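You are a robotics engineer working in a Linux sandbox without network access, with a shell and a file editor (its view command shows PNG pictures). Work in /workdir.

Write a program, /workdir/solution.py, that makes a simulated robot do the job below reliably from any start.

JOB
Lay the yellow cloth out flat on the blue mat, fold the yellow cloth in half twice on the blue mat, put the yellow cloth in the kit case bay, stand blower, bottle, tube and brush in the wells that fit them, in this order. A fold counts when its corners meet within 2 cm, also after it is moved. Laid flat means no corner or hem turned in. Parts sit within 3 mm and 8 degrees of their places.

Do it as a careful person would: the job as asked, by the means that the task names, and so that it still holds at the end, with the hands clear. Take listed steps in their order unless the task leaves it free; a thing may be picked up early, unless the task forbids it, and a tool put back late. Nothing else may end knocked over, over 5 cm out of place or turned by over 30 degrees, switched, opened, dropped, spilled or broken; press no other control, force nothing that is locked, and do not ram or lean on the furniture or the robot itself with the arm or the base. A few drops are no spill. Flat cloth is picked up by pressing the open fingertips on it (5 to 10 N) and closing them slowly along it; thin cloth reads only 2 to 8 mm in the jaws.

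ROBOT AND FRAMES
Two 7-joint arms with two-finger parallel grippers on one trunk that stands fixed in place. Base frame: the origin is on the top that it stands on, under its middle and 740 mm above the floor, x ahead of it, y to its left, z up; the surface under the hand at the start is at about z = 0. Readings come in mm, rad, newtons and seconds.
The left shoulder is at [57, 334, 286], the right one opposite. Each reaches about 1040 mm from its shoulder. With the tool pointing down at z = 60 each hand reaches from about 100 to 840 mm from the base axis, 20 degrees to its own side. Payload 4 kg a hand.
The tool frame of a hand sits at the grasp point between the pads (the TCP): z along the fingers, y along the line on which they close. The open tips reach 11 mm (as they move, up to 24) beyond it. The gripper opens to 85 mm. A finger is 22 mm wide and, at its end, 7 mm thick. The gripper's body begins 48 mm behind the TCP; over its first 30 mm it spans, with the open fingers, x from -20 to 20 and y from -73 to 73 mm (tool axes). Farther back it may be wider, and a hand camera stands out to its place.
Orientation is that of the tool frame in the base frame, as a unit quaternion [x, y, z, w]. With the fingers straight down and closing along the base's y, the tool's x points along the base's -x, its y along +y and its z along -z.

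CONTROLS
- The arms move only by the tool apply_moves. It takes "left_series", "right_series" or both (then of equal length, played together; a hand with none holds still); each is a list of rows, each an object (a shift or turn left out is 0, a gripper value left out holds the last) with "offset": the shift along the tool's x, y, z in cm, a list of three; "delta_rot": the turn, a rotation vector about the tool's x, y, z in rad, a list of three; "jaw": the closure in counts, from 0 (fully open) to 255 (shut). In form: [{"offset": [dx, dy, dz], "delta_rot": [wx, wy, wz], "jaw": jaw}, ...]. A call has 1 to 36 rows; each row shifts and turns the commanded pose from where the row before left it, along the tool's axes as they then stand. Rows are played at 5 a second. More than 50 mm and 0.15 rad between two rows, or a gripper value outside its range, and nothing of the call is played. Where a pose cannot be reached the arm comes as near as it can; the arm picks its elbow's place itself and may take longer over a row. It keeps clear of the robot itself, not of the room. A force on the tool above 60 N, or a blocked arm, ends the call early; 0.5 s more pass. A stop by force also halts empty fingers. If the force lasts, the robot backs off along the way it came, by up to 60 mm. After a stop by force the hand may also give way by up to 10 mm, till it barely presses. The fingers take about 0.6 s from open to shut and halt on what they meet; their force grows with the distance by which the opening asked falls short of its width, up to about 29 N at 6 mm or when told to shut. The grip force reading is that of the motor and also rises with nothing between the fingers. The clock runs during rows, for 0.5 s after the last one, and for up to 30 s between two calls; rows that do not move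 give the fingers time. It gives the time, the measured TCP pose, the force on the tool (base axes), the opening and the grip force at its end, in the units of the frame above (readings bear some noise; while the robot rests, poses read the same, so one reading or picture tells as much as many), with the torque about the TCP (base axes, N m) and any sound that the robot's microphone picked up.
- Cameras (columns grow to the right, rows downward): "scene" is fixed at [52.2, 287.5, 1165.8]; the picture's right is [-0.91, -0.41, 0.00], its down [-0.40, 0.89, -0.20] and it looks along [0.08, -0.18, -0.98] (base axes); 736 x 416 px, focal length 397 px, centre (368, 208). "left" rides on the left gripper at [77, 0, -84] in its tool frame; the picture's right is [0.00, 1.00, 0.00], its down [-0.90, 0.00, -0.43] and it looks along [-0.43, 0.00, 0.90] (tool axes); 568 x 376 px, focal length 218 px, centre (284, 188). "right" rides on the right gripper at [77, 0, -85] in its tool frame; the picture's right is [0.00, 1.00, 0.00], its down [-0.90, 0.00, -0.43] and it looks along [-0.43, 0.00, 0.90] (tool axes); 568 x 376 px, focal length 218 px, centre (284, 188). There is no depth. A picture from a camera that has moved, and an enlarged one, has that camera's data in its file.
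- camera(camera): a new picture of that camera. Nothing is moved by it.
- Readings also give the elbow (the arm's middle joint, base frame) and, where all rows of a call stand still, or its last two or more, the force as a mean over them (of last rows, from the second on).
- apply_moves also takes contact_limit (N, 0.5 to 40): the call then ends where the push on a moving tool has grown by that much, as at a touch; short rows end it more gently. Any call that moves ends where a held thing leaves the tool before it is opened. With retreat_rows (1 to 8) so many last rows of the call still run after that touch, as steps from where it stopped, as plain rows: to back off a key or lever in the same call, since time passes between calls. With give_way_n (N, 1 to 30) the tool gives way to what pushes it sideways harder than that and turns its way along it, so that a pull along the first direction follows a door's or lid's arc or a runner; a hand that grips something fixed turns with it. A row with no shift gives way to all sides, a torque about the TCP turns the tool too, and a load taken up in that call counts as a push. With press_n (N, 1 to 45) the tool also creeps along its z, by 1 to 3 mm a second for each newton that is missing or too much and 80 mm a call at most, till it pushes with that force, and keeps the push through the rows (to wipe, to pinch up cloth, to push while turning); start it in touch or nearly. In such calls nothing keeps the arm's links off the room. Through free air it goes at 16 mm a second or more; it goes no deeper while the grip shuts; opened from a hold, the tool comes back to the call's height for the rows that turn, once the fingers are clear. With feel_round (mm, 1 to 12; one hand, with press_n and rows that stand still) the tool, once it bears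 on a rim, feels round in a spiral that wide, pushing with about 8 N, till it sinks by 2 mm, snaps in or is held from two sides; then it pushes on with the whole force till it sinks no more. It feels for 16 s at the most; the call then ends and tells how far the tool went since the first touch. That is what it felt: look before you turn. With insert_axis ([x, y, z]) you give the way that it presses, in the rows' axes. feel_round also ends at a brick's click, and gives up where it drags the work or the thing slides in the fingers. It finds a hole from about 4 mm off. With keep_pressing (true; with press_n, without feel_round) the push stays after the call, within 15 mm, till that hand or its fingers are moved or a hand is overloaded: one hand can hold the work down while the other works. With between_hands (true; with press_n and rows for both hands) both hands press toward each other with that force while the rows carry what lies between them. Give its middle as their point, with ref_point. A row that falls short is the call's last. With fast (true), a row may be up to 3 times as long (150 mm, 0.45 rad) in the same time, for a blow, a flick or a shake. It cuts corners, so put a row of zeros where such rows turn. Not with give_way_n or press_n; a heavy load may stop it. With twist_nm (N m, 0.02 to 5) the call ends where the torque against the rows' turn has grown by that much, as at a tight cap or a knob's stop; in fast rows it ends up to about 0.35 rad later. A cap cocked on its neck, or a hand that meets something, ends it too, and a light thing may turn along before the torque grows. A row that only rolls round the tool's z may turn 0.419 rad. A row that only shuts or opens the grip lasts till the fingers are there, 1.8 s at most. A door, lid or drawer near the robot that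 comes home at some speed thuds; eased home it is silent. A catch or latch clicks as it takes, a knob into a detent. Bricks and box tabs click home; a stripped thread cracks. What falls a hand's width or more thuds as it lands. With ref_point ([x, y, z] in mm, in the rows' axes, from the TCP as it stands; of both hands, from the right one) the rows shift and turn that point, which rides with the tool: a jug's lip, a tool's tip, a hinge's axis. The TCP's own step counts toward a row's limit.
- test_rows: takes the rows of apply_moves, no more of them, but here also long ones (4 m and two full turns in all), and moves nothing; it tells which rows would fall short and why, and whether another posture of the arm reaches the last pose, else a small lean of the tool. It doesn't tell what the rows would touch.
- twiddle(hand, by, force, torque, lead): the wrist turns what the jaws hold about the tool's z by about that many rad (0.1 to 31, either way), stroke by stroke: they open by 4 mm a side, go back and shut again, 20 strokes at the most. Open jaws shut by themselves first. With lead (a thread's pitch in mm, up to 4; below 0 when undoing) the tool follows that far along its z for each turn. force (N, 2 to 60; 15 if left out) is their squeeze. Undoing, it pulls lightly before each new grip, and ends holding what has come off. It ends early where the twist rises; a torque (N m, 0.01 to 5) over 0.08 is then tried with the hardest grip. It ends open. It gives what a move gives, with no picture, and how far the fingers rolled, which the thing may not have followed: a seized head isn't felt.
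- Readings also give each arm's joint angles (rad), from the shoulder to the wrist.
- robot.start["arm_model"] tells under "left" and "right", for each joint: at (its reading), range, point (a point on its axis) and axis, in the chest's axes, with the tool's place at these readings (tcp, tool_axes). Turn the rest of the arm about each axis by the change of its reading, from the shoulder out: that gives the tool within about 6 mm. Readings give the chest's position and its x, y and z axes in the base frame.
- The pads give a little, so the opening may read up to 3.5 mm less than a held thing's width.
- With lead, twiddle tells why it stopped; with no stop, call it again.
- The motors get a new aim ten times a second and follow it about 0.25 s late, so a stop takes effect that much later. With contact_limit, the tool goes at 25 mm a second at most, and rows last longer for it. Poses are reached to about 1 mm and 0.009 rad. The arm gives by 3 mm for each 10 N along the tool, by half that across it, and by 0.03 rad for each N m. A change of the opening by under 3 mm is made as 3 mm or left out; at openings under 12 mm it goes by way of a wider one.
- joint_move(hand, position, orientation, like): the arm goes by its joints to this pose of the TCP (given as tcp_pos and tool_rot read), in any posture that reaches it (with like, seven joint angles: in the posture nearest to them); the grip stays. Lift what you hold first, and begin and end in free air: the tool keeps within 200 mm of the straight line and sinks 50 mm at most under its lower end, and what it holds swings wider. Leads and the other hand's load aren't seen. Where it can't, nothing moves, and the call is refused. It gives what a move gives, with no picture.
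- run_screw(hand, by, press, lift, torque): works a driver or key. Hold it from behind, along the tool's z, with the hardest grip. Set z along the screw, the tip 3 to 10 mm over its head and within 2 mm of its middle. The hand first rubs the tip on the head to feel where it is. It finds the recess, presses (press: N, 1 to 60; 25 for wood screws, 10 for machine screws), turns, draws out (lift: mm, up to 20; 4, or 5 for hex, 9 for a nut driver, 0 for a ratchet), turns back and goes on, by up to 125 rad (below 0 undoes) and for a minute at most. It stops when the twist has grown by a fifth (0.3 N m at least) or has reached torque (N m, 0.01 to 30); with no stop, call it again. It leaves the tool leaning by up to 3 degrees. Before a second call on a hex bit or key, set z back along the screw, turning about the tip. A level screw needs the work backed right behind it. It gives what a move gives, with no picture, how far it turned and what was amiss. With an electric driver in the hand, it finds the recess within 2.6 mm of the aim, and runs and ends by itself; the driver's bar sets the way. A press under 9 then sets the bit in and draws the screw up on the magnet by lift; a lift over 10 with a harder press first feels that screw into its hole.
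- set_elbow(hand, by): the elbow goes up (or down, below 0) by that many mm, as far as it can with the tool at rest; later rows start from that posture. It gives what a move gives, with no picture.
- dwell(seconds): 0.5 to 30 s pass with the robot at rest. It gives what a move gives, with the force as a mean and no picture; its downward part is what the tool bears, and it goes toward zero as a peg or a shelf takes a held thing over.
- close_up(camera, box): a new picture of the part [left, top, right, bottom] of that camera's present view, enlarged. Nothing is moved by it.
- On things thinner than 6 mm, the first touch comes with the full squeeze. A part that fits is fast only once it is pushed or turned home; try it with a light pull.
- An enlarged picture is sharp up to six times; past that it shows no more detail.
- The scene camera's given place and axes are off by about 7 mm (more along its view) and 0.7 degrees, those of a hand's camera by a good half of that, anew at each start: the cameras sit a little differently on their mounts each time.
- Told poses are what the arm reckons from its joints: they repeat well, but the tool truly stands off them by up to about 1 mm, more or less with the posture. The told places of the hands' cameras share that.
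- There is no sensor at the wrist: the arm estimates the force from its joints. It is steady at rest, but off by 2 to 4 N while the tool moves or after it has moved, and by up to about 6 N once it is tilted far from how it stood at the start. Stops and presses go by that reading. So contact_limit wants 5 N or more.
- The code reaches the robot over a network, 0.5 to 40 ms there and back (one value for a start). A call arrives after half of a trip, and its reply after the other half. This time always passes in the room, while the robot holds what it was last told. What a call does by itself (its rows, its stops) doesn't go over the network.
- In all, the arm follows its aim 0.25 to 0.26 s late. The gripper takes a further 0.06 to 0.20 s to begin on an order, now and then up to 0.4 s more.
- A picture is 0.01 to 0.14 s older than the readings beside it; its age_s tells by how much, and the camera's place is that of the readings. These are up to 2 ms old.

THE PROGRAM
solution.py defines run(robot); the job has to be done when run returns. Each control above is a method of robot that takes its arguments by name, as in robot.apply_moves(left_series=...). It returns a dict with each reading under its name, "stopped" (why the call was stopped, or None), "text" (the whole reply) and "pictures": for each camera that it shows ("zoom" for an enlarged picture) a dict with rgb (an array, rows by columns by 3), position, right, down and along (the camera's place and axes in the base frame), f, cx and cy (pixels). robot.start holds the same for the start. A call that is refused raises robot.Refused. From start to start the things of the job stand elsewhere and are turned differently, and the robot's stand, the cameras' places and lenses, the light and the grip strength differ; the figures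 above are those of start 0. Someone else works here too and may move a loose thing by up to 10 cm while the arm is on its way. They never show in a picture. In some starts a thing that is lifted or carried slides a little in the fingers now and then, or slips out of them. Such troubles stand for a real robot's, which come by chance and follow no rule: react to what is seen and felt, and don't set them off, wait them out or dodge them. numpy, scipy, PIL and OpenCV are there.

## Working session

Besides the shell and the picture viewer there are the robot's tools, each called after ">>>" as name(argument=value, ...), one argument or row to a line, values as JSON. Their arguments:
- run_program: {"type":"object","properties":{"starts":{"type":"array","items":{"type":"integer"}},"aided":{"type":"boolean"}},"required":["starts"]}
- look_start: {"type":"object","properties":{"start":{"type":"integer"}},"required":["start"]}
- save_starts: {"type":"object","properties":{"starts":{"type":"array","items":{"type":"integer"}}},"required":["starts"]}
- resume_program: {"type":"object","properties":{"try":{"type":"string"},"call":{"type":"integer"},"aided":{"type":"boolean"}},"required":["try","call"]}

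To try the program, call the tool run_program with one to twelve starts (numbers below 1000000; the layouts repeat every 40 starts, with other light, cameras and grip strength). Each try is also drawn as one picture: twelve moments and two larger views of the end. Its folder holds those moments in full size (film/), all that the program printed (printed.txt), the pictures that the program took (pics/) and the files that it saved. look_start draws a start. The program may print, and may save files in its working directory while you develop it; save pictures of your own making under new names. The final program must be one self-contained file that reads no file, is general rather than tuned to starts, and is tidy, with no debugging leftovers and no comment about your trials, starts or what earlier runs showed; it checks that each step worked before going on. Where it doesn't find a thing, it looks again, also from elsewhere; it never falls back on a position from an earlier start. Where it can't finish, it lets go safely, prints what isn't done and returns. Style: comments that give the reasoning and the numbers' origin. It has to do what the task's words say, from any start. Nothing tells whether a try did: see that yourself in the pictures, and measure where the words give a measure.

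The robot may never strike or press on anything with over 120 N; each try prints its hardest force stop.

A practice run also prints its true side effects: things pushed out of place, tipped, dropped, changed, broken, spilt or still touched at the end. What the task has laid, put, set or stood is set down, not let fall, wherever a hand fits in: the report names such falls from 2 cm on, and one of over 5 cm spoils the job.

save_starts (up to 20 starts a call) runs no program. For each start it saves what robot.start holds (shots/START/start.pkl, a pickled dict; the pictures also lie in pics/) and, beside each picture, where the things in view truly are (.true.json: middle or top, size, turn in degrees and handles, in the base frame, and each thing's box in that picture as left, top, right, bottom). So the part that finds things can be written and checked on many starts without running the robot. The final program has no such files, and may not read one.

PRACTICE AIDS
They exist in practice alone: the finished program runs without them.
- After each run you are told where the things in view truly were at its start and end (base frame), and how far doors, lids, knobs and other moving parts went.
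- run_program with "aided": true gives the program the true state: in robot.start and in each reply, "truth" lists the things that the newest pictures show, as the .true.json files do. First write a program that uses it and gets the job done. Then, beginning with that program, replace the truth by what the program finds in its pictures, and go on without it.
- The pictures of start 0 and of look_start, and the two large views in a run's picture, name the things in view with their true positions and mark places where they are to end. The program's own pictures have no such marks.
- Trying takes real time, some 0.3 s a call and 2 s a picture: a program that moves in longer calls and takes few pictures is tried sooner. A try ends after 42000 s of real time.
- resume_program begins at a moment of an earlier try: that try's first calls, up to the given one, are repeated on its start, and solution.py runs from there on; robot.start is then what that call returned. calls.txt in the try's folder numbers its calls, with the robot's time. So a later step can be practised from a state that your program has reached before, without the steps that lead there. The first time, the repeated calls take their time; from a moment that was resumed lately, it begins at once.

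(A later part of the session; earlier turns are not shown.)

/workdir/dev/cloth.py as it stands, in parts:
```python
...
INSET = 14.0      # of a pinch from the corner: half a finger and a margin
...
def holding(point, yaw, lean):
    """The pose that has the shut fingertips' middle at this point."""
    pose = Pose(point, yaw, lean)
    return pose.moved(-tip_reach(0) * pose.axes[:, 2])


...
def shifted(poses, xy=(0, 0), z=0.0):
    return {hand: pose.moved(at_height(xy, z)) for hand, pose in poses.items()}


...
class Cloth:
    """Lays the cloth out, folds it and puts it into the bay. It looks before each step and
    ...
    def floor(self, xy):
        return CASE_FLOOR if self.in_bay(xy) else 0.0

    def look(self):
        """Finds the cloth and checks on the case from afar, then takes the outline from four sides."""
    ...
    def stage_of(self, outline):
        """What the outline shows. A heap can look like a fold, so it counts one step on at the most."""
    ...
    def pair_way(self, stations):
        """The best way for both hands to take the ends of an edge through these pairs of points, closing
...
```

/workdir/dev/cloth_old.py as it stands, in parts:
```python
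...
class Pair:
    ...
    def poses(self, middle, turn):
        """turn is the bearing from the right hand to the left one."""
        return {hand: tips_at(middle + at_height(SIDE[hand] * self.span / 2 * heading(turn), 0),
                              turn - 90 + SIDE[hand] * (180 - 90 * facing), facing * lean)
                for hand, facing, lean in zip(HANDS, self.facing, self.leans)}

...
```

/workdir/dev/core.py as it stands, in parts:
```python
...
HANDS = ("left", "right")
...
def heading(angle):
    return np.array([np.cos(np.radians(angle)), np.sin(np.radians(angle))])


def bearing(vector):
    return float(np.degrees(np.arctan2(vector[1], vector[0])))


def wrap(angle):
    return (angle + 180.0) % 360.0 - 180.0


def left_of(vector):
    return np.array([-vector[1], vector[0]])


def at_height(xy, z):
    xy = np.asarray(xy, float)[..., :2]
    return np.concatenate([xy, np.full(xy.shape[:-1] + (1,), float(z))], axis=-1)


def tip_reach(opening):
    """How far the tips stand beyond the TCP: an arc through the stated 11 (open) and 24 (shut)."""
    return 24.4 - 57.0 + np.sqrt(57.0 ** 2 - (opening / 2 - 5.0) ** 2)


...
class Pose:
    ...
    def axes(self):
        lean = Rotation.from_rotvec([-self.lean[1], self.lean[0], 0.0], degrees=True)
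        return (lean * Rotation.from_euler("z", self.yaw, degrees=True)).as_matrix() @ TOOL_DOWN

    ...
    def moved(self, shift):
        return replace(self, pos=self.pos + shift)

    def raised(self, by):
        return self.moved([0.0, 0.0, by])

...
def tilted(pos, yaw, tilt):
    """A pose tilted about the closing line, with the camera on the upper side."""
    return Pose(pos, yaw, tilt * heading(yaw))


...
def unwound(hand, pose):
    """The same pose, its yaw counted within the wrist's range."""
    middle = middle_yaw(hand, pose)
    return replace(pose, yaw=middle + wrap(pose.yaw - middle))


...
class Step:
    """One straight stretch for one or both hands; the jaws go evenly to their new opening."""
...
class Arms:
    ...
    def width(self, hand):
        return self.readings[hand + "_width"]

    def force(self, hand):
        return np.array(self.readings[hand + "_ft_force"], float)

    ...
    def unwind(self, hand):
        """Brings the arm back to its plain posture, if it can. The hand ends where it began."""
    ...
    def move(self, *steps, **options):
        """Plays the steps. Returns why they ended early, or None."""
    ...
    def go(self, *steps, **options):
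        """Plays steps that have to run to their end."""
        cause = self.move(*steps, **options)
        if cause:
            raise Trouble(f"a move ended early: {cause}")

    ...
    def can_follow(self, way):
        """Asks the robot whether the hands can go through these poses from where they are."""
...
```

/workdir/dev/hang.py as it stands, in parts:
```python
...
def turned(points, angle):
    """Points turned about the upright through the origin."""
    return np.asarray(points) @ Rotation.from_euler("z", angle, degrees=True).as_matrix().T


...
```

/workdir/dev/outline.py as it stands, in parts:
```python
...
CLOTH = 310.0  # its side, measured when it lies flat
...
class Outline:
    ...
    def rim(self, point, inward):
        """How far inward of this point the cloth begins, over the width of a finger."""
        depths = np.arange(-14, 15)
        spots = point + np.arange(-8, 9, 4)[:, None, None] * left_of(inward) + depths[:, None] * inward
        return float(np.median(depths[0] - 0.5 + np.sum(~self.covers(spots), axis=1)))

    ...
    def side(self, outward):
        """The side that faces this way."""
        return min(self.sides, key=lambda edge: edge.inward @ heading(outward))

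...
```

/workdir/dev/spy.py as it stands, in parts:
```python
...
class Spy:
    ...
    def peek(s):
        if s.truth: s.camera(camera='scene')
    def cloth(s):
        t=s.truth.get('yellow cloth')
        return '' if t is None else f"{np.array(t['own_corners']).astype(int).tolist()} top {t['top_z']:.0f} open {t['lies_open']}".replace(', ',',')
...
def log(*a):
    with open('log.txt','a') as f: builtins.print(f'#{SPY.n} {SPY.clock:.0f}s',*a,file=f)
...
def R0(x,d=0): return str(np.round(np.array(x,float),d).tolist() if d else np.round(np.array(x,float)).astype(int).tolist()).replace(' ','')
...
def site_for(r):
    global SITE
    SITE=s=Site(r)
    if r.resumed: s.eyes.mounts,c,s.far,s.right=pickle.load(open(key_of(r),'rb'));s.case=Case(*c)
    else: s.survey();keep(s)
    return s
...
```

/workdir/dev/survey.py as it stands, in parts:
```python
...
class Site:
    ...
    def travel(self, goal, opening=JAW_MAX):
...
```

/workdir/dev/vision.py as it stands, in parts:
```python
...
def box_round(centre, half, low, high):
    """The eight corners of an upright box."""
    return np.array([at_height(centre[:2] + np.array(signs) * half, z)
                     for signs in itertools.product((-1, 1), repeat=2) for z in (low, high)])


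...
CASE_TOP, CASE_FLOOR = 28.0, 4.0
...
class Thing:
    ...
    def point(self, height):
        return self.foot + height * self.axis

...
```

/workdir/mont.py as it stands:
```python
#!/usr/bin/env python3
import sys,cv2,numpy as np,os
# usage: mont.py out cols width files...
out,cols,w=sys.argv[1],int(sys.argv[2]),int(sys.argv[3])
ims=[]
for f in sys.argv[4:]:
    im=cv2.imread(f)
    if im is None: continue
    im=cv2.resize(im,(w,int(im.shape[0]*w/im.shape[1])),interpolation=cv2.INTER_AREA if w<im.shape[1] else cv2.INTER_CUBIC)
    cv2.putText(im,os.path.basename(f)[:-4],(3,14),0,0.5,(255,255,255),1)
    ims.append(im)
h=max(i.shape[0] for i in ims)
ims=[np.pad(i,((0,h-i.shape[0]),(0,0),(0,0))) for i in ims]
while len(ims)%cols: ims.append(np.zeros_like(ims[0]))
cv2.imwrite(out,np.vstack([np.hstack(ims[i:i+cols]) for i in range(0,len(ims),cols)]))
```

```bash
cd /workdir && for s in 0 6 20 22 5; do echo "=== $s"; grep -E "VARIANT|STAGE|PRINT|fold|stow|spread|snatch|FORCED|sides" runs/018_start$s/log.txt | cut -c1-170; done
```

```text
=== 0
#0 0s VARIANT 20 62
#120 122s sides [[222,188],[60,93]] 16.7
#120 122s STAGE 0 [[385,-47,1],[312,16,10],[334,154,1],[312,-10,38]] top 65 open 0.19
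#149 177s snatch 307 3.2 85 [370,-19,190] -62 1.5
#165 198s sides [[319,298],[246,152]] 13.8
#165 198s STAGE 0 [[186,158,14],[451,128,1],[337,-159,3],[337,-28,1]] top 36 open 0.62
#165 198s spread 310 faces -22 to 0
#187 226s sides [[306,308],[308,305]] 26.5
#187 226s STAGE 0 [[204,216,4],[509,199,1],[496,-103,1],[232,-69,1]] top 12 open 0.94
#187 226s spread 305 faces -2 to 0
#209 254s sides [[307,309],[303,313]] 20.5
#209 254s STAGE 0 [[202,200,4],[507,199,2],[524,-105,1],[238,-90,1]] top 10 open 0.96
#209 254s spread 304 faces 3 to 0
#231 282s sides [[306,308],[300,312]] 21.7
#231 282s STAGE 0 [[210,203,3],[510,194,3],[517,-113,2],[237,-88,1]] top 11 open 0.94
#231 282s spread 305 faces 1 to 0
#253 310s sides [[307,308],[298,314]] 9.0
#253 310s STAGE 1 [[209,204,3],[499,192,1],[514,-112,1],[212,-108,1]] top 13 open 0.95
#253 310s fold -179
#260 320s PRINT Trying again: a move ended early: stopped in row 12 (right hand): the held thing left the tool; the commanded pose is now the measured one
#277 342s sides [[348,249],[164,245]] 42.3
#277 342s FORCED
#277 342s STAGE 2 [[411,49,3],[511,194,3],[504,-113,1],[350,-83,16]] top 37 open 0.47
#277 342s fold 136
#284 354s PRINT Trying again: the edge to be folded over wasn't pinched up
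#298 367s sides [[336,315],[91,247]] 32.0
#298 367s STAGE 0 [[423,57,3],[511,194,5],[502,-115,1],[350,-81,16]] top 36 open 0.48
=== 6
#0 0s VARIANT 26 20
#106 100s sides [[249,142],[101,125]] 35.7
#106 100s STAGE 0 [[336,-80,13],[301,7,1],[380,123,1],[253,9,11]] top 63 open 0.22
#139 157s snatch 293 2.3 98 [363,-34,209] -62 0.0
#142 188s snatch 271 4.8 29 [314,62,217] -62 4.4
#158 213s sides [[322,283],[238,172]] 53.6
#158 213s STAGE 0 [[223,144,19],[374,161,6],[257,-116,1],[280,35,2]] top 44 open 0.55
#158 213s spread 301 faces -23 to 0
#180 240s sides [[305,305],[306,308]] 5.8
#180 240s STAGE 1 [[197,211,1],[503,193,3],[504,-110,3],[207,-96,11]] top 12 open 0.95
#180 240s fold -180
#187 250s PRINT Trying again: the edge to be folded over wasn't pinched up
#201 261s sides [[309,308],[303,301]] 6.3
#201 261s STAGE 1 [[199,210,1],[501,194,3],[506,-111,2],[204,-98,4]] top 11 open 0.95
#201 261s fold -178
#224 284s sides [[308,316],[138,157]] 5.4
#224 284s FORCED
#224 284s STAGE 2 [[466,186,14],[498,192,1],[531,-113,2],[472,-115,20]] top 20 open 0.48
#224 284s fold 93
#247 310s sides [[154,139],[154,154]] 4.3
#247 310s FORCED
#247 310s STAGE 3 [[489,-108,36],[507,-83,10],[532,-127,1],[469,-143,18]] top 36 open 0.24
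#247 310s stow
#279 351s sides [[283,240],[85,155]] 30.8
#279 351s STAGE 0 [[360,58,1],[414,84,14],[432,277,8],[376,235,1]] top 45 open 0.31
=== 20
#0 0s VARIANT 20 62
#72 57s sides [[267,208],[49,107]] 19.7
#72 57s STAGE 0 [[276,-119,11],[251,-23,7],[356,127,3],[249,-24,64]] top 69 open 0.21
#101 118s snatch 258 5.6 48 [353,12,233] -62 2.0
#117 145s sides [[284,281],[69,229]] 25.5
#117 145s STAGE 0 [[283,196,1],[268,-103,1],[392,-29,1],[200,159,23]] top 30 open 0.4
#117 145s spread 215 faces 35 to 0
#124 156s spread 144 faces 171 to 180
#148 200s sides [[254,232],[145,251]] 26.6
#148 200s STAGE 0 [[383,121,25],[296,-18,1],[444,11,1],[414,147,4]] top 32 open 0.46
#148 200s spread 218 faces -80 to 0
#171 234s sides [[209,303],[315,306]] 17.8
#171 234s STAGE 0 [[216,-147,1],[477,12,5],[514,168,1],[202,160,4]] top 16 open 0.79
#171 234s spread 304 faces -177 to 180
#195 270s sides [[315,297],[308,310]] 10.0
#195 270s STAGE 0 [[243,-99,1],[533,-88,10],[519,226,1],[213,196,3]] top 10 open 0.96
#195 270s spread 314 faces 3 to 0
#217 298s sides [[311,307],[308,308]] 6.8
#217 298s STAGE 1 [[202,-105,1],[504,-109,1],[513,203,1],[213,204,2]] top 11 open 0.96
#217 298s fold 177
#240 323s sides [[309,318],[152,153]] 3.8
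#240 323s FORCED
#240 323s STAGE 2 [[516,-106,16],[538,-108,1],[525,203,1],[511,192,19]] top 19 open 0.5
#240 323s fold 91
#247 335s PRINT Trying again: the edge to be folded over wasn't pinched up
#261 347s sides [[309,311],[154,154]] 2.9
#261 347s STAGE 0 [[516,-105,16],[538,-107,1],[527,206,1],[523,189,15]] top 19 open 0.5
=== 22
#0 0s VARIANT 20 62
#105 105s sides [[223,283],[54,85]] 21.8
#105 105s STAGE 0 [[214,-73,1],[209,23,12],[309,171,1],[198,21,28]] top 65 open 0.17
#135 175s snatch 296 4.8 73 [366,-9,199] -62 1.5
#150 193s sides [[318,359],[91,304]] 41.0
#150 193s STAGE 0 [[195,-143,8],[454,23,5],[291,246,45],[352,114,4]] top 45 open 0.6
#150 193s spread 261 faces 33 to 0
#173 225s sides [[307,309],[302,311]] 10.2
#173 225s STAGE 0 [[194,-89,1],[496,-80,1],[509,221,1],[198,219,1]] top 13 open 0.96
#173 225s spread 306 faces -3 to 0
#180 235s spread 306 faces 180 to 180
#203 266s sides [[315,301],[309,309]] 6.0
#203 266s STAGE 0 [[221,-105,1],[534,-89,1],[512,224,1],[206,195,6]] top 8 open 0.97
#203 266s spread 311 faces 4 to 0
#225 296s sides [[309,314],[304,308]] 7.9
#225 296s STAGE 1 [[195,-113,1],[500,-108,1],[500,202,1],[198,199,8]] top 11 open 0.97
#225 296s fold 179
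#232 306s PRINT Trying again: the edge to be folded over wasn't pinched up
#246 318s sides [[313,312],[303,300]] 6.2
#246 318s STAGE 1 [[194,-107,1],[498,-106,1],[497,207,1],[195,197,7]] top 10 open 0.96
#246 318s fold -180
#253 328s PRINT Trying again: the edge to be folded over wasn't pinched up
#269 346s sides [[314,311],[302,302]] 6.2
#269 346s STAGE 1 [[191,-106,1],[497,-108,1],[496,206,1],[193,197,6]] top 10 open 0.96
#269 346s fold 180
#293 374s sides [[317,338],[112,284]] 74.0
#293 374s STAGE 0 [[250,18,1],[503,-101,1],[517,209,1],[478,193,19]] top 26 open 0.61
=== 5
#0 0s VARIANT 20 62
#77 71s PRINT Trying again: the brush doesn't stand where it was set down
#120 109s sides [[253,139],[90,114]] 23.1
#120 109s STAGE 0 [[259,-145,1],[236,-44,10],[298,28,5],[286,-54,50]] top 70 open 0.18
#149 174s snatch 304 2.7 89 [360,-26,194] -62 2.0
#167 209s sides [[276,296],[243,184]] 14.5
#167 209s STAGE 0 [[176,151,28],[242,-131,7],[279,-242,2],[347,51,2]] top 32 open 0.61
#167 209s spread 258 faces -19 to 0
#189 236s sides [[279,285],[300,313]] 11.9
#189 236s STAGE 0 [[150,168,1],[147,-116,2],[449,-131,2],[432,163,1]] top 15 open 0.88
#189 236s spread 302 faces -93 to 0
#211 267s sides [[300,313],[274,289]] 9.4
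#211 267s STAGE 0 [[168,-170,1],[447,-156,1],[443,150,2],[198,138,1]] top 14 open 0.88
#211 267s spread 278 faces -88 to 180
#234 305s sides [[318,301],[302,305]] 9.6
#234 305s STAGE 1 [[163,140,5],[141,-146,1],[453,-179,1],[471,128,1]] top 16 open 0.95
#234 305s fold 176
#258 332s sides [[312,315],[154,158]] 4.6
#258 332s STAGE 2 [[464,133,9],[433,-159,15],[446,-180,1],[473,128,1]] top 16 open 0.51
#258 332s fold 83
#265 344s PRINT Trying again: the edge to be folded over wasn't pinched up
#279 356s sides [[307,317],[155,157]] 3.8
#279 356s STAGE 2 [[465,131,5],[418,-152,15],[430,-174,1],[472,132,1]] top 17 open 0.5
#279 356s fold -99
#286 368s PRINT Trying again: the edge to be folded over wasn't pinched up
#300 381s sides [[307,313],[156,158]] 3.9
#300 381s STAGE 2 [[462,132,5],[418,-147,11],[429,-175,1],[469,132,1]] top 16 open 0.5
#300 381s fold -99
#307 394s PRINT Trying again: the edge to be folded over wasn't pinched up
#321 406s sides [[307,317],[155,157]] 4.0
#321 406s STAGE 2 [[462,132,5],[417,-148,11],[429,-174,1],[469,133,1]] top 16 open 0.5
#321 406s fold -98
#328 419s PRINT Trying again: the edge to be folded over wasn't pinched up
```

```bash
cd /workdir && for s in 4 11 7 19; do echo "=== $s"; grep -E "VARIANT|STAGE|PRINT|fold|stow|spread|snatch|FORCED|pinch" runs/018_start$s/log.txt | cut -c1-130 | sed -e 's/ top / t/' -e "s/'left'/L/" -e "s/'right'/R/" | tail -22; done
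```

```text
=== 4
#196 257s pinch {L: (2.1, '[-2,-2,4]'), R: (2.1, '[-1,-2,4]')}
#213 284s STAGE 0 [[201,-147,1],[497,-92,1],[233,-143,5],[289,51,4]] t55 open 0.35
#213 284s spread 136 faces -169 to 180
#219 294s pinch {L: (1.6, '[-3,-1,7]'), R: (2.3, '[-2,0,4]')}
#236 326s STAGE 0 [[208,-56,1],[484,-82,1],[527,83,7],[322,165,1]] t27 open 0.59
#239 349s pinch {L: (2.1, '[0,0,3]')}
#266 407s snatch 289 3.1 95 [372,-29,213] -70 2.3
#283 437s STAGE 0 [[311,-90,5],[244,187,6],[468,60,3],[304,-202,4]] t23 open 0.66
#283 437s spread 309 faces -33 to 0
#289 444s pinch {L: (2.1, '[0,-1,6]'), R: (2.3, '[1,2,5]')}
#305 466s STAGE 1 [[200,-112,10],[196,197,3],[496,199,1],[504,-108,2]] t13 open 0.95
#305 466s fold -180
#311 473s pinch {L: (1.6, '[-2,-2,8]'), R: (0.0, '[-1,0,5]')}
#312 476s PRINT Trying again: the edge to be folded over wasn't pinched up
#326 487s STAGE 1 [[201,-113,9],[194,197,7],[498,205,1],[502,-104,2]] t11 open 0.97
#326 487s fold -179
#332 494s pinch {L: (0.0, '[-3,0,8]'), R: (0.0, '[-3,0,6]')}
#333 497s PRINT Trying again: the edge to be folded over wasn't pinched up
#348 513s STAGE 1 [[202,-116,7],[192,196,6],[498,205,1],[502,-104,2]] t11 open 0.97
#348 513s fold -178
#354 520s pinch {L: (0.0, '[-1,0,4]'), R: (0.0, '[0,0,4]')}
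#355 523s PRINT Trying again: the edge to be folded over wasn't pinched up
=== 11
#234 338s spread 309 faces -11 to 0
#240 346s pinch {L: (2.6, '[0,0,4]'), R: (2.6, '[2,-1,6]')}
#256 367s STAGE 1 [[194,-217,1],[200,97,1],[504,99,1],[503,-211,1]] t11 open 0.99
#256 367s fold -180
#262 374s pinch {L: (0.0, '[-3,-1,6]'), R: (0.0, '[-2,0,6]')}
#263 377s PRINT Trying again: the edge to be folded over wasn't pinched up
#277 388s STAGE 1 [[191,-219,1],[199,93,1],[502,95,1],[498,-217,1]] t10 open 0.98
#277 388s fold 180
#283 395s pinch {L: (0.0, '[-3,0,5]'), R: (0.0, '[0,0,6]')}
#284 399s PRINT Trying again: the edge to be folded over wasn't pinched up
#299 416s STAGE 1 [[193,-218,1],[199,92,1],[502,95,1],[498,-217,1]] t10 open 0.98
#299 416s fold 179
#305 423s pinch {L: (0.6, '[-3,-1,6]'), R: (0.0, '[-1,1,7]')}
#306 426s PRINT Trying again: the edge to be folded over wasn't pinched up
#320 438s STAGE 1 [[192,-216,1],[198,94,1],[502,95,1],[498,-217,1]] t9 open 0.97
#320 438s fold 179
#326 445s pinch {L: (0.0, '[-2,0,3]'), R: (0.3, '[-1,1,6]')}
#327 448s PRINT Trying again: the edge to be folded over wasn't pinched up
#342 466s STAGE 1 [[192,-218,3],[197,94,1],[502,94,1],[498,-217,1]] t9 open 0.98
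#342 466s fold 180
#348 473s pinch {L: (0.0, '[-2,-1,4]'), R: (0.0, '[-2,1,6]')}
#349 476s PRINT Trying again: the edge to be folded over wasn't pinched up
=== 7
#194 257s STAGE 0 [[172,179,34],[378,139,1],[445,-116,1],[447,102,10]] t34 open 0.5
#194 257s spread 209 faces -3 to 0
#200 267s pinch {L: (2.4, '[2,0,8]'), R: (1.6, '[1,0,1]')}
#216 290s STAGE 0 [[167,187,20],[372,125,1],[458,-106,1],[446,102,14]] t27 open 0.45
#219 298s pinch {L: (2.0, '[0,1,5]')}
#245 358s snatch 277 4.2 55 [352,5,214] -62 2.0
#261 379s STAGE 0 [[299,-226,2],[260,-87,2],[189,92,16],[404,47,5]] t26 open 0.7
#264 393s pinch {L: (4.0, '[1,0,7]')}
#290 430s snatch 270 4.8 78 [384,-4,226] -62 2.0
#307 460s STAGE 0 [[312,147,5],[255,110,4],[159,-171,8],[410,-27,4]] t38 open 0.6
#307 460s spread 235 faces 30 to 0
#313 470s pinch {L: (34.4, '[2,1,10]'), R: (1.6, '[0,1,4]')}
#314 473s spread 233 faces 29 to 0
#320 478s pinch {L: (35.2, '[2,2,7]'), R: (1.6, '[2,2,5]')}
#324 492s pinch {L: (2.0, '[0,0,9]')}
#351 550s snatch 286 4.4 96 [403,-10,215] -45 2.0
#366 569s STAGE 0 [[165,144,1],[211,-143,3],[390,-170,11],[351,137,1]] t29 open 0.67
#366 569s spread 307 faces 7 to 0
#372 576s pinch {L: (2.0, '[2,0,7]'), R: (2.4, '[1,0,5]')}
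#389 599s STAGE 0 [[152,137,2],[157,-173,6],[464,-180,4],[439,118,1]] t11 open 0.94
#389 599s spread 310 faces -180 to 180
#395 607s pinch {L: (2.0, '[-2,0,10]'), R: (1.6, '[-3,3,7]')}
=== 19
#207 308s pinch {L: (2.1, '[1,-3,6]'), R: (3.6, '[1,-1,7]')}
#211 322s pinch {L: (2.1, '[2,0,6]')}
#237 374s snatch 308 5.0 69 [343,-9,185] -67 2.1
#240 382s PRINT Trying again: a move ended early: right hand out of reach, approached as far as the arm can: row 17 (row 17: joint
#259 412s STAGE 0 [[473,37,3],[417,-40,2],[251,-156,12],[512,-18,25]] t35 open 0.4
#259 412s spread 282 faces -64 to 0
#265 420s pinch {L: (2.1, '[1,-2,5]'), R: (1.7, '[1,-2,10]')}
#281 444s STAGE 0 [[248,215,2],[198,-80,12],[493,-106,2],[501,193,26]] t26 open 0.87
#281 444s spread 294 faces 175 to 180
#287 451s pinch {L: (1.7, '[-2,0,9]'), R: (2.3, '[-1,1,6]')}
#303 472s STAGE 0 [[243,200,1],[227,-101,1],[520,-84,1],[479,216,25]] t25 open 0.86
#303 472s spread 299 faces -86 to 0
#309 480s pinch {L: (2.1, '[2,-1,5]'), R: (1.7, '[1,-2,8]')}
#325 503s STAGE 0 [[199,-66,2],[481,-76,5],[502,203,1],[207,187,26]] t26 open 0.87
#325 503s spread 309 faces 93 to 180
#331 512s pinch {L: (1.7, '[1,2,7]'), R: (1.7, '[2,3,4]')}
#349 544s STAGE 0 [[517,-105,1],[495,196,1],[202,202,1],[212,-96,6]] t12 open 0.97
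#352 563s pinch {L: (5.2, '[2,0,6]')}
#353 564s PRINT Trying again: a move ended early: stopped in row 4 (left hand): the held thing left the tool; the commanded pose i
#367 576s STAGE 0 [[508,-98,1],[487,202,1],[198,215,1],[202,-80,7]] t13 open 0.97
#367 576s spread 308 faces 3 to 0
#373 582s pinch {L: (2.1, '[3,0,5]'), R: (2.3, '[2,0,6]')}
```

```bash
cd /workdir && ls runs/018_start6 runs/018_start6/pics | head -60 | tr '\n' ' '; python3 mont.py pics/a.png 4 400 runs/018_start6/o0[3-7].png runs/018_start20/o0[6-8].png runs/018_start5/o0[5-6].png runs/018_start22/o0[7-8].png
```

```text
runs/018_start6: calls.txt film film.png hold058.jpg hold074.jpg hold089.jpg log.txt o00.pkl o00.png o01.pkl o01.png o02.pkl o02.png o03.pkl o03.png o04.pkl o04.png o05.pkl o05.png o06.pkl o06.png o07.pkl o07.png pics printed.txt scan0.pkl solution.py  runs/018_start6/pics: 000_left.json 000_left.png 000_right.json 000_right.png 000_scene.json 000_scene.png 006_left.json 006_left.png 007_right.json 007_right.png 008_zoom.json 008_zoom.png 009_zoom.json 009_zoom.png 012_zoom.json 012_zoom.png 013_left.json 013_left.png 014_right.json 014_right.png 016_zoom.json 016_zoom.png 017_left.json 017_left.png 018_right.json 018_right.png 021_zoom.json 021_zoom.png 022_right.json 022_right.png 
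```

View /workdir/pics/a.png

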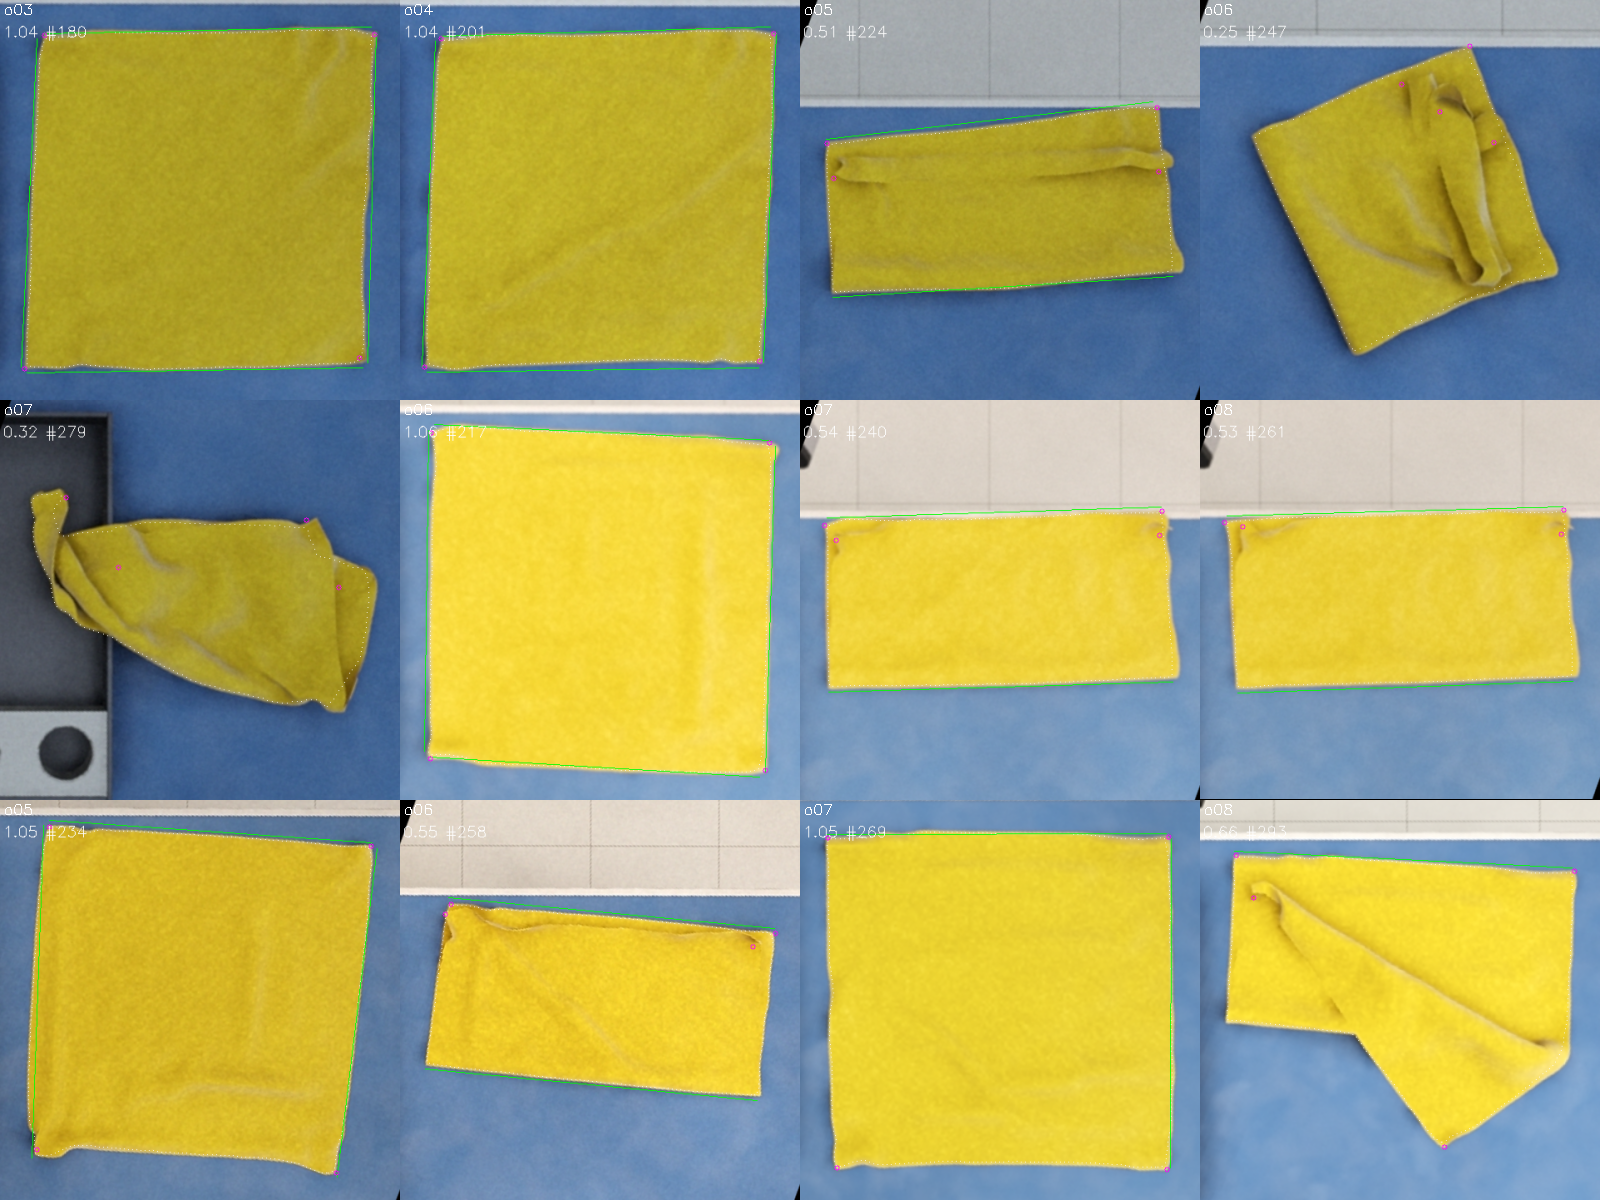

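```bash
cd /workdir && f(){ cut -c1-${1:-150} | sed -e 's/ top / t/' -e "s/'left'/L/" -e "s/'right'/R/"; }; for s in 6 20 5; do echo "== $s"; grep -A40 -m1 " fold " runs/018_start$s/log.txt >/dev/null; awk '/ fold /{p=1} p' runs/018_start$s/log.txt | grep -E "pinch|way|hanging|stow| fold " | f | head -12; done; echo == 14; grep -vE "look|hold" runs/018_start14/log.txt | f 200 | tail -12; echo == 18; awk '/CLEARED/{p=1} p' runs/018_start18/log.txt | grep -vE "look|sides|unwind" | f 230 | tail -22
```

```text
== 6
#180 240s fold -180
#182 244s way 16 [(90, -15), (-90, 0), (91, 0), (-89, 0)]
#186 247s pinch {L: (3.2, '[-3,0,10]'), R: (1.6, '[-1,2,6]')}
#187 250s PRINT Trying again: the edge to be folded over wasn't pinched up
#201 261s fold -178
#203 265s way 11 [(92, -10), (-88, 0), (91, 0), (-89, 0)]
#207 268s pinch {L: (2.4, '[-3,0,11]'), R: (2.4, '[-3,2,4]')}
#224 284s fold 93
#226 289s way 64 [(3, 15), (3, -20), (6, 10), (6, -15)]
#230 292s pinch {L: (2.4, '[-2,3,5]'), R: (2.0, '[1,3,3]')}
#247 310s stow
#249 318s way 34 [(293, -5), (-247, -5), (270, -5), (-270, -5)]
== 20
#217 298s fold 177
#219 302s way 11 [(87, -10), (-93, 0), (87, 0), (-93, 0)]
#223 305s pinch {L: (2.0, '[-2,0,10]'), R: (1.7, '[-3,0,7]')}
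#240 323s fold 91
#242 329s way 56 [(181, -5), (-179, 20), (184, -10), (-176, 15)]
#246 332s pinch {L: (1.7, '[0,2,4]'), R: (0.0, '[0,-1,4]')}
#247 335s PRINT Trying again: the edge to be folded over wasn't pinched up
== 5
#234 305s fold 176
#236 309s way 16 [(86, -5), (-94, -10), (87, 0), (-93, 0)]
#240 312s pinch {L: (1.7, '[-4,0,8]'), R: (0.9, '[-3,1,8]')}
#258 332s fold 83
#260 338s way 34 [(173, -5), (-7, -10), (174, -5), (-6, -10)]
#264 341s pinch {L: (2.0, '[-4,0,5]'), R: (0.0, '[-2,0,2]')}
#265 344s PRINT Trying again: the edge to be folded over wasn't pinched up
#279 356s fold -99
#281 362s way 26 [(-9, -5), (-189, -5), (-13, -5), (-193, -5)]
#285 365s pinch {L: (0.0, '[-4,-2,3]'), R: (0.0, '[-2,1,5]')}
#286 368s PRINT Trying again: the edge to be folded over wasn't pinched up
#300 381s fold -99
== 14
#148 98s PRINT Trying again: no way was found to move the blower
#162 103s locate {'blower': ('[390,-135,0]', True, 0.94, 'err[-0.2,-0.3,0.0]'), 'bottle': ('[448,-279,0]', True, 0.68, 'err[-0.0,-0.0,0.0]'), 'tube': ('[324,-277,0]', True, 0.92, 'err[0.2,-0.3,0.0]'),
#162 103s Traceback (most recent call last):
  File "solution.py", line 2017, in run
    try: f(r);end='ok'
         ~^^^
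  File "solution.py", line 2039, in run
    ~~~~~~~~~~~^^^^^^^^^^
  File "solution.py", line 1862, in clear_mat
    raise Trouble("the mat couldn't be cleared for the cloth")
<run_path>.Trouble: the mat couldn't be cleared for the cloth

== 18
#272 392s pinch {L: (1.6, '[1,0,4]'), R: (4.3, '[0,1,6]')}
#273 395s spread 291 faces -96 to 180
#275 400s way 33 [(174, 0), (-6, 0), (90, -15), (-90, 0)]
#277 400s shift [4,4] 0.97
#278 400s shift [5,-1] 0.95
#279 403s pinch {L: (1.6, '[1,0,6]'), R: (1.9, '[-3,-1,5]')}
#280 407s    ! ['stopped in row 18 (left hand): the held thing left the tool; the commanded pose is now the measured one']
#280 407s PRINT Trying again: a move ended early: stopped in row 18 (left hand): the held thing left the tool; the commanded pose is now the measured one
#289 424s PRINT Trying again: the yellow cloth wasn't found
#296 435s PRINT Trying again: the yellow cloth wasn't found
#302 438s PRINT Trying again: the yellow cloth wasn't found
#304 441s Traceback (most recent call last):
  File "solution.py", line 2017, in run
    try: f(r);end='ok'
         ~^^^
  File "solution.py", line 2041, in run
    try: c.finish()
         ~~~~~~~~^^
  File "solution.py", line 1566, in finish
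    raise Trouble("the cloth didn't come to lie as it should")
<run_path>.Trouble: the cloth didn't come to lie as it should
```

```bash
cd /workdir && cat dev/outline.py
```

```text
# ---------------------------------------------------------------- the cloth's outline

CLOTH = 310.0  # its side, measured when it lies flat


@dataclass(frozen=True, eq=False)
class Edge:
    """A straight stretch of the outline, with the cloth on its left."""
    start: np.ndarray
    end: np.ndarray

    @property
    def length(self):
        return float(np.linalg.norm(self.end - self.start))

    @property
    def along(self):
        return unit(self.end - self.start)

    @property
    def inward(self):
        return left_of(self.along)

    @property
    def middle(self):
        return (self.start + self.end) / 2


@dataclass(frozen=True, eq=False)
class Corner:
    """Where two straight stretches meet; gap is how far the outline stays short of that point."""
    tip: np.ndarray
    before: Edge
    after: Edge
    gap: float

    @property
    def angle(self):
        return 180.0 - wrap(bearing(self.after.along) - bearing(self.before.along))

    @property
    def inward(self):
        return unit(self.after.along - self.before.along)


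def fit_line(points):
    middle = points.mean(axis=0)
    along = np.linalg.svd(points - middle, full_matrices=False)[2][0]
    return middle, along * np.sign(along @ (points[-1] - points[0]))


def meeting(first, second):
    """Where two lines, each a point and a direction, cross."""
    (p, u), (q, v) = first, second
    return p + u * ((q - p) @ left_of(v)) / (u @ left_of(v) or 1e-9)


def largest_patch(cover):
    """The largest patch of a plan with 1 mm cells, and its border: anticlockwise, a point each mm."""
    labels, count = ndimage.label(ndimage.binary_opening(cover > 0.5))
    areas = np.bincount(labels.ravel())[1:]
    if count == 0 or areas.max() < 1500:
        raise Trouble("the yellow cloth wasn't found")
    mask = ndimage.binary_fill_holes(labels == 1 + np.argmax(areas))
    contours, _ = cv2.findContours(mask.astype(np.uint8), cv2.RETR_EXTERNAL, cv2.CHAIN_APPROX_NONE)
    line = ndimage.gaussian_filter1d(max(contours, key=len)[:, 0, ::-1].astype(float), 1.5, axis=0, mode="wrap")
    if cv2.contourArea(line.astype(np.float32), oriented=True) < 0:
        line = line[::-1]
    line = np.vstack([line, line[:1]])
    way = np.concatenate([[0], np.cumsum(np.linalg.norm(np.diff(line, axis=0), axis=1))])
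    return mask, np.column_stack([np.interp(np.arange(0, way[-1], 1.0), way, line[:, axis]) for axis in (0, 1)])


def sharp_bends(line):
    """Where a border turns outward by over 35 degrees between the 12 mm before and the 12 mm after."""
    back, ahead = line - np.roll(line, 12, axis=0), np.roll(line, -12, axis=0) - line
    bend = wrap(np.degrees(np.arctan2(ahead[:, 1], ahead[:, 0]) - np.arctan2(back[:, 1], back[:, 0])))
    return np.flatnonzero((bend > 35) & (bend == ndimage.maximum_filter1d(bend, 21, mode="wrap")))


class Outline:
    """The cloth's footprint. Raised folds seem to cover more than they do, each view in another
    direction, so a spot counts only if all views that show it are yellow there."""

    def __init__(self, views, low, high, z=1.0):
        points = at_height(grid(low, high, 1.0), z)
        seen = np.array([view.shows(points) & view.clear_of_hand(points) for view in views])
        yellow = np.array([view.sample(view.colours["yellow"], points) for view in views])
        self.mask, line = largest_patch(np.where(seen, yellow, 1.0).min(axis=0) * seen.any(axis=0))
        self.views, self.low, self.z, self.area = views, np.array(low, float), z, float(self.mask.sum())
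        self.line, self.middle = self.low + line, self.low + np.argwhere(self.mask).mean(axis=0)

    def covers(self, xy):
        cells = np.round(np.asarray(xy) - self.low).astype(int)
        inside = np.all((cells >= 0) & (cells < self.mask.shape), axis=-1)
        cells = np.clip(cells, 0, np.array(self.mask.shape) - 1)
        return inside & self.mask[cells[..., 0], cells[..., 1]]

    def run_from(self, index, way, play=1.0):
        """The outline from a tip on, forward (way 1) or back (-1), for as long as it is straight."""
        points = self.line[(index + way * np.arange(5, 340)) % len(self.line)]
        for count in range(16, len(points), 4):
            middle, along = fit_line(points[:count])
            if np.abs((points[:count] - middle) @ left_of(along)).max() > play * (1.5 + 0.015 * count):
                return points[:max(count - int(9 * play), 12)]
        return points

    def rim(self, point, inward):
        """How far inward of this point the cloth begins, over the width of a finger."""
        depths = np.arange(-14, 15)
        spots = point + np.arange(-8, 9, 4)[:, None, None] * left_of(inward) + depths[:, None] * inward
        return float(np.median(depths[0] - 0.5 + np.sum(~self.covers(spots), axis=1)))

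    @cached_property
    def corners(self):
        """The outline's sharp outward bends."""
        corners = []
        for index in sharp_bends(self.line):
            runs = [self.run_from(index, way) for way in (-1, 1)]
            # Near the tip an edge is followed more closely than by the line through all of it.
            before, after = (fit_line(run[:40]) for run in runs)
            if abs(before[1] @ left_of(after[1])) > 0.3:
                tip = meeting(before, after)
                corners.append(Corner(tip, Edge(runs[0][-1], tip), Edge(tip, runs[1][-1]),
                                      float(np.linalg.norm(self.line - tip, axis=1).min())))
        return corners

    def stray(self, edge):
        """How far the outline strays from a straight edge."""
        return cdist(np.linspace(edge.start, edge.end, 40), self.line).min(axis=1).max()

    @property
    def square_corners(self):
        return [corner for corner in self.corners if abs(corner.angle - 90) < 20 and corner.gap < 7
                and min(corner.before.length, corner.after.length) > 25]

    @cached_property
    def hems(self):
        """Whole sides of the cloth that lie free between two square corners, each with its flaws in mm."""
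        hems = []
        for first, second in itertools.permutations(self.square_corners, 2):
            edge = Edge(first.tip, second.tip)
            if (abs(edge.length - CLOTH) < 25 and self.stray(edge) < 25
                    and min(first.after.along @ edge.along, second.before.along @ edge.along) > 0.93):
                hems.append((edge, abs(edge.length - CLOTH) + first.gap + second.gap
                             + (abs(first.angle - 90) + abs(second.angle - 90)) / 2))
        return hems

    @cached_property
    def hem_parts(self):
        """The fairly straight stretches that begin at a square corner."""
        parts = []
        for corner in self.square_corners:
            index = np.argmin(np.linalg.norm(self.line - corner.tip, axis=1))
            parts += [Edge(self.run_from(index, -1, 2)[-1], corner.tip), Edge(corner.tip, self.run_from(index, 1, 2)[-1])]
        return parts

    @cached_property
    def sides(self):
        """The four straight lines that fit the outline best, as edges in anticlockwise order."""
        box = cv2.boxPoints(cv2.minAreaRect(self.line.astype(np.float32))).astype(float)
        box = box[np.argsort([bearing(point - self.middle) for point in box])]
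        ends = [int(np.argmin(np.linalg.norm(self.line - point, axis=1))) for point in box]
        lines = []
        for first, last in zip(ends, np.roll(ends, -1)):
            count = (last - first) % len(self.line)
            lines.append(fit_line(np.roll(self.line, -first, axis=0)[count // 12:max(count - count // 12, 2)]))
        tips = [meeting(lines[i - 1], lines[i]) for i in range(4)]
        return [Edge(tips[i - 1], tips[i]) for i in range(4)]

    def side(self, outward):
        """The side that faces this way."""
        return min(self.sides, key=lambda edge: edge.inward @ heading(outward))

    def shift_in(self, view, point):
        """How far the cloth round this point has shifted in a new, closer view; None if it isn't there."""
        half, play = 30, 14
        near = grid(point - half, point + half + 0.5, 1.0)
        wide = at_height(grid(point - half - play, point + half + play + 0.5, 1.0), self.z)
        seen = (view.shows(wide) & view.clear_of_hand(wide, 0.08)).astype(np.float32)
        signs = seen * (2 * view.sample(view.colours["yellow"], wide) - 1)
        known = (2.0 * self.covers(near) - 1).astype(np.float32)
        agree = (cv2.matchTemplate(signs, known, cv2.TM_CCORR)
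                 / np.maximum(cv2.matchTemplate(seen, np.ones_like(known), cv2.TM_CCORR), 0.4 * known.size))
        shifts = grid((-play, -play), (play + 1, play + 1), 1.0)
        best = np.unravel_index(np.argmax(agree - 0.002 * np.linalg.norm(shifts, axis=-1)), agree.shape)
        log('shift', R0(shifts[best]), round(float(agree[best]), 2))
        return shifts[best] if agree[best] > 0.7 and np.abs(shifts[best]).max() < play else None
```

```bash
cd /workdir
sed -n '254,258p' runs/018_start11/calls.txt | cut -c1-150; cat dev/ed.py; cat mk; grep -n "class Eyes" -A48 dev/vision.py | head -90
```

```text
254 366.8 s apply_moves
255 366.9 s close_up
256 366.9 s close_up
257 367.2 s test_rows
258 370.7 s apply_moves
def edit(p,*pairs):
    p='/workdir/dev/'+p+'.py';s=open(p).read()
    for a,b in pairs:
        if isinstance(a,tuple):
            i=s.index(a[0]);j=s.index(a[1],i) if a[1] else len(s);s=s[:i]+b+s[j:]
        else:
            assert a in s,(p,a);s=s.replace(a,b)
    open(p,'w').write(s)
#!/bin/bash
cd /workdir/dev; for f in "$@"; do cat $f.py; echo; echo; done > ../solution.py; python3 -m py_compile ../solution.py
67:class Eyes:
68-    """Takes pictures, and keeps each camera's correction."""
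69-
70-    def __init__(self, robot, arms):
71-        self.robot, self.arms = robot, arms
72-        self.mounts = {hand: np.zeros(6) for hand in HANDS}
73-        self.first = robot.start["pictures"]
74-        self.first_pose = {hand: arms.pose(hand) for hand in HANDS}
75-
76-    def view(self, camera, picture):
77-        return View(camera, picture, self.mounts[camera])
78-
79-    def expected(self, camera):
80-        """The camera's present geometry, without a new picture: a hand's camera rides with the tool."""
81-        picture = dict(self.first[camera])
82-        then, now = self.first_pose[camera], self.arms.pose(camera)
83-        turn = now.axes @ then.axes.T
84-        picture.update({axis: turn @ picture[axis] for axis in ("right", "down", "along")},
85-                       position=now.pos + turn @ (picture["position"] - then.pos))
86-        return self.view(camera, picture)
87-
88-    def look(self, camera, points=None):
89-        """A new picture; with points, enlarged to what it takes to show them."""
90-        if points is not None:
91-            whole = self.expected(camera)
92-            pixels = whole.project(np.reshape(points, (-1, 3)))
93-            low, high = (np.clip(bound, 0, whole.size) for bound in (pixels.min(axis=0), pixels.max(axis=0)))
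94-            share = max(np.max((high - low) / whole.size), 1 / 6)  # no more detail past six times
95-            if share < 0.9:
96-                half = share * whole.size / 2
97-                middle = np.clip((low + high) / 2, half, whole.size - half)
98-                box = [int(round(edge)) for edge in (*(middle - half), *(middle + half))]
99-                return self.view(camera, self.robot.close_up(camera=camera, box=box)["pictures"]["zoom"])
100-        return self.view(camera, self.robot.camera(camera=camera)["pictures"][camera])
101-
102-
103-def grid(low, high, pitch):
104-    """Points over a rectangle of the table, as rows along x by columns along y."""
105-    return np.stack(np.meshgrid(*(np.arange(a, b, pitch) for a, b in zip(low, high)), indexing="ij"), axis=-1)
106-
107-
108-def box_round(centre, half, low, high):
109-    """The eight corners of an upright box."""
110-    return np.array([at_height(centre[:2] + np.array(signs) * half, z)
111-                     for signs in itertools.product((-1, 1), repeat=2) for z in (low, high)])
112-
113-
114-# ---------------------------------------------------------------- the kit case and the mat
115-
```

```bash
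cd /workdir && cat > dev/e14.py <<'E'
FOLD_PINCH=26;SWEEP=20
def middle_way(c,points,lead,hang,end,outward,run):
    back=-heading(outward);swing=wrap(outward-lead);start=points.mean(axis=0);end=at_height(end,c.floor(end))
    station=lambda m,s:m+turned(points-start,s*swing)
    up=at_height(start,hang+CASE_TOP);top=end+at_height(run*back,hang+CASE_TOP-end[2])
    st=[points,station(start+0.3*(up-start),0)]
    st+=[station(up+s*(top-up),s) for s in np.linspace(0,1,int(abs(swing)/25)+3)]
    st+=[station(end+at_height(f*back,z),1) for f,z in((run,hang),(run-0.35*hang,0.75*hang),(30,25),(8,8),(0,2))]
    return c.pair_way(st)
def close_path(poses,opening,slide,depth,n=6,leans=None):
    out=[]
    for w in np.linspace(opening,0,n+1):
        d={}
        for h,p in poses.items():
            tips=p.pos+tip_reach(0)*p.axes[:,2]
            if leans: p=holding(tips,p.yaw,p.lean+leans[h]*w/opening)
            d[h]=p.moved(at_height(-np.asarray(slide[h])*w/opening,-depth)+(tip_reach(0)-tip_reach(w))*p.axes[:,2])
        out.append((d,w))
    return out
def pinch2(c,poses,opening,slide,depth,n=6,leans=None):
    path=close_path(poses,opening,slide,depth,n,leans);a=c.arms
    a.go(Step(shifted(path[0][0],z=13+depth),speed=120),Step(path[0][0],speed=30),Step(rows=2))
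    f0={h:R0(a.force(h)) for h in poses}
    a.go(*(Step(p,dict.fromkeys(poses,w)) for p,w in path[1:]),Step(rows=2))
    log('pinch2',f0,{h:(a.width(h),R0(a.force(h))) for h in poses})
    return path
def fold_middle(c,o,across,outward,opening,depth,end,run):
    s=c.site;a,b=o.side(across),o.side(across+180)
    pts=at_height([e.middle+INSET*e.inward for e in(a,b)],0)
    ways=[middle_way(c,pts,bearing(pts[0]-pts[1])+k,CLOTH/2+8,end,outward,run) for k in(90,-90) if abs(wrap(bearing(pts[0]-pts[1])+k-outward))<125]
    way=min(filter(None,ways),key=lambda w:w.cost)
    log('way',round(way.cost),[(round(p.yaw),round(p.lean@heading(p.yaw))) for q in(way.poses[0],way.poses[-1]) for p in q.values()])
    s.travel(shifted(way.poses[0],z=70),opening)
    if not c.arms.can_follow(way.poses): s.unwind(12);s.travel(shifted(way.poses[0],z=70),opening)
    pinch2(c,way.poses[0],opening,dict.fromkeys(HANDS,(0,0)),depth)
    c.arms.go(*(Step(p,speed=130) for p in way.poses[1:-4]),Step(rows=4))
    SPY.peek();log('hanging',[c.arms.width(h) for h in HANDS],SPY.cloth())
    c.arms.go(*(Step(p,speed=v) for p,v in zip(way.poses[-4:],(110,130,70,40))),Step(rows=1))
    SPY.peek();log('laid',SPY.cloth())
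    f=heading(outward);last=way.poses[-1]
    c.arms.go(Step(shifted(last,15*f),dict.fromkeys(HANDS,30),rows=4),Step(shifted(last,26*f,6),speed=40),Step(shifted(last,30*f,70)))
def trial(c,name,point,inward,opening,bite,depth,roll=0,n=6,lift=45):
    s=c.site;a=c.arms
    yaw=bearing(inward)+90
    end=unwound('left',holding(at_height(point+(bite+opening)*inward,0),yaw,(0,0)))
    watch=tilted(at_height(point-130*inward+60*left_of(inward),70),bearing(-inward)-20,60)
    watch=unwound('right',watch)
    s.travel({'left':end.moved(at_height(-opening/2*inward,70)),'right':tilted([point[0]+30,point[1]-200,130],-90,55)},opening)
    log('TRIAL',name,opening,bite,depth,roll)
    path=pinch2(c,{'left':end},opening,{'left':opening/2*inward},depth,n,{'left':-roll*inward})
    a.move(Step({'left':end.raised(lift)},speed=80),Step(rows=2));log('  lifted',a.width('left'))
    v=s.eyes.look('right',box_round(point+20*inward,45,0,60));cv2.imwrite(f'tr_{name}.png',v.picture['rgb'][...,::-1])
    a.go(Step({'left':end.raised(4)},speed=80),*(Step(p,{'left':w}) for p,w in close_path({'left':end},opening,{'left':opening/2*inward},0)[::-1]),Step(rows=1),Step({'left':end.moved(at_height(-opening/2*inward,70))}))
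@guarded
def run(r):
    s=site_for(r);c=Cloth(s);o=c.look();log('STAGE',SPY.cloth())
    fold_middle(c,o,90,90,34,.8,c.middle+[0,95],250)
    o=c.look();log('STAGE',c.stage_of(o),SPY.cloth())
    for name,share,opening,bite,depth,roll in(('A',.1,30,3,3.5,0),('B',.3,36,-6,1,0),('C',.5,36,-6,1,5),('D',.7,60,3,.5,0),('E',.9,30,3,7,0)):
        e=o.side(-90);p=e.start+share*(e.end-e.start);p=p+o.rim(p,e.inward)*e.inward
        trial(c,name,p,e.inward,opening,bite,depth,roll)
        o=c.look()
    log('STAGE',SPY.cloth())
E
./mk core vision survey outline hang cloth parts spy e14
```

```text
(no output)
```

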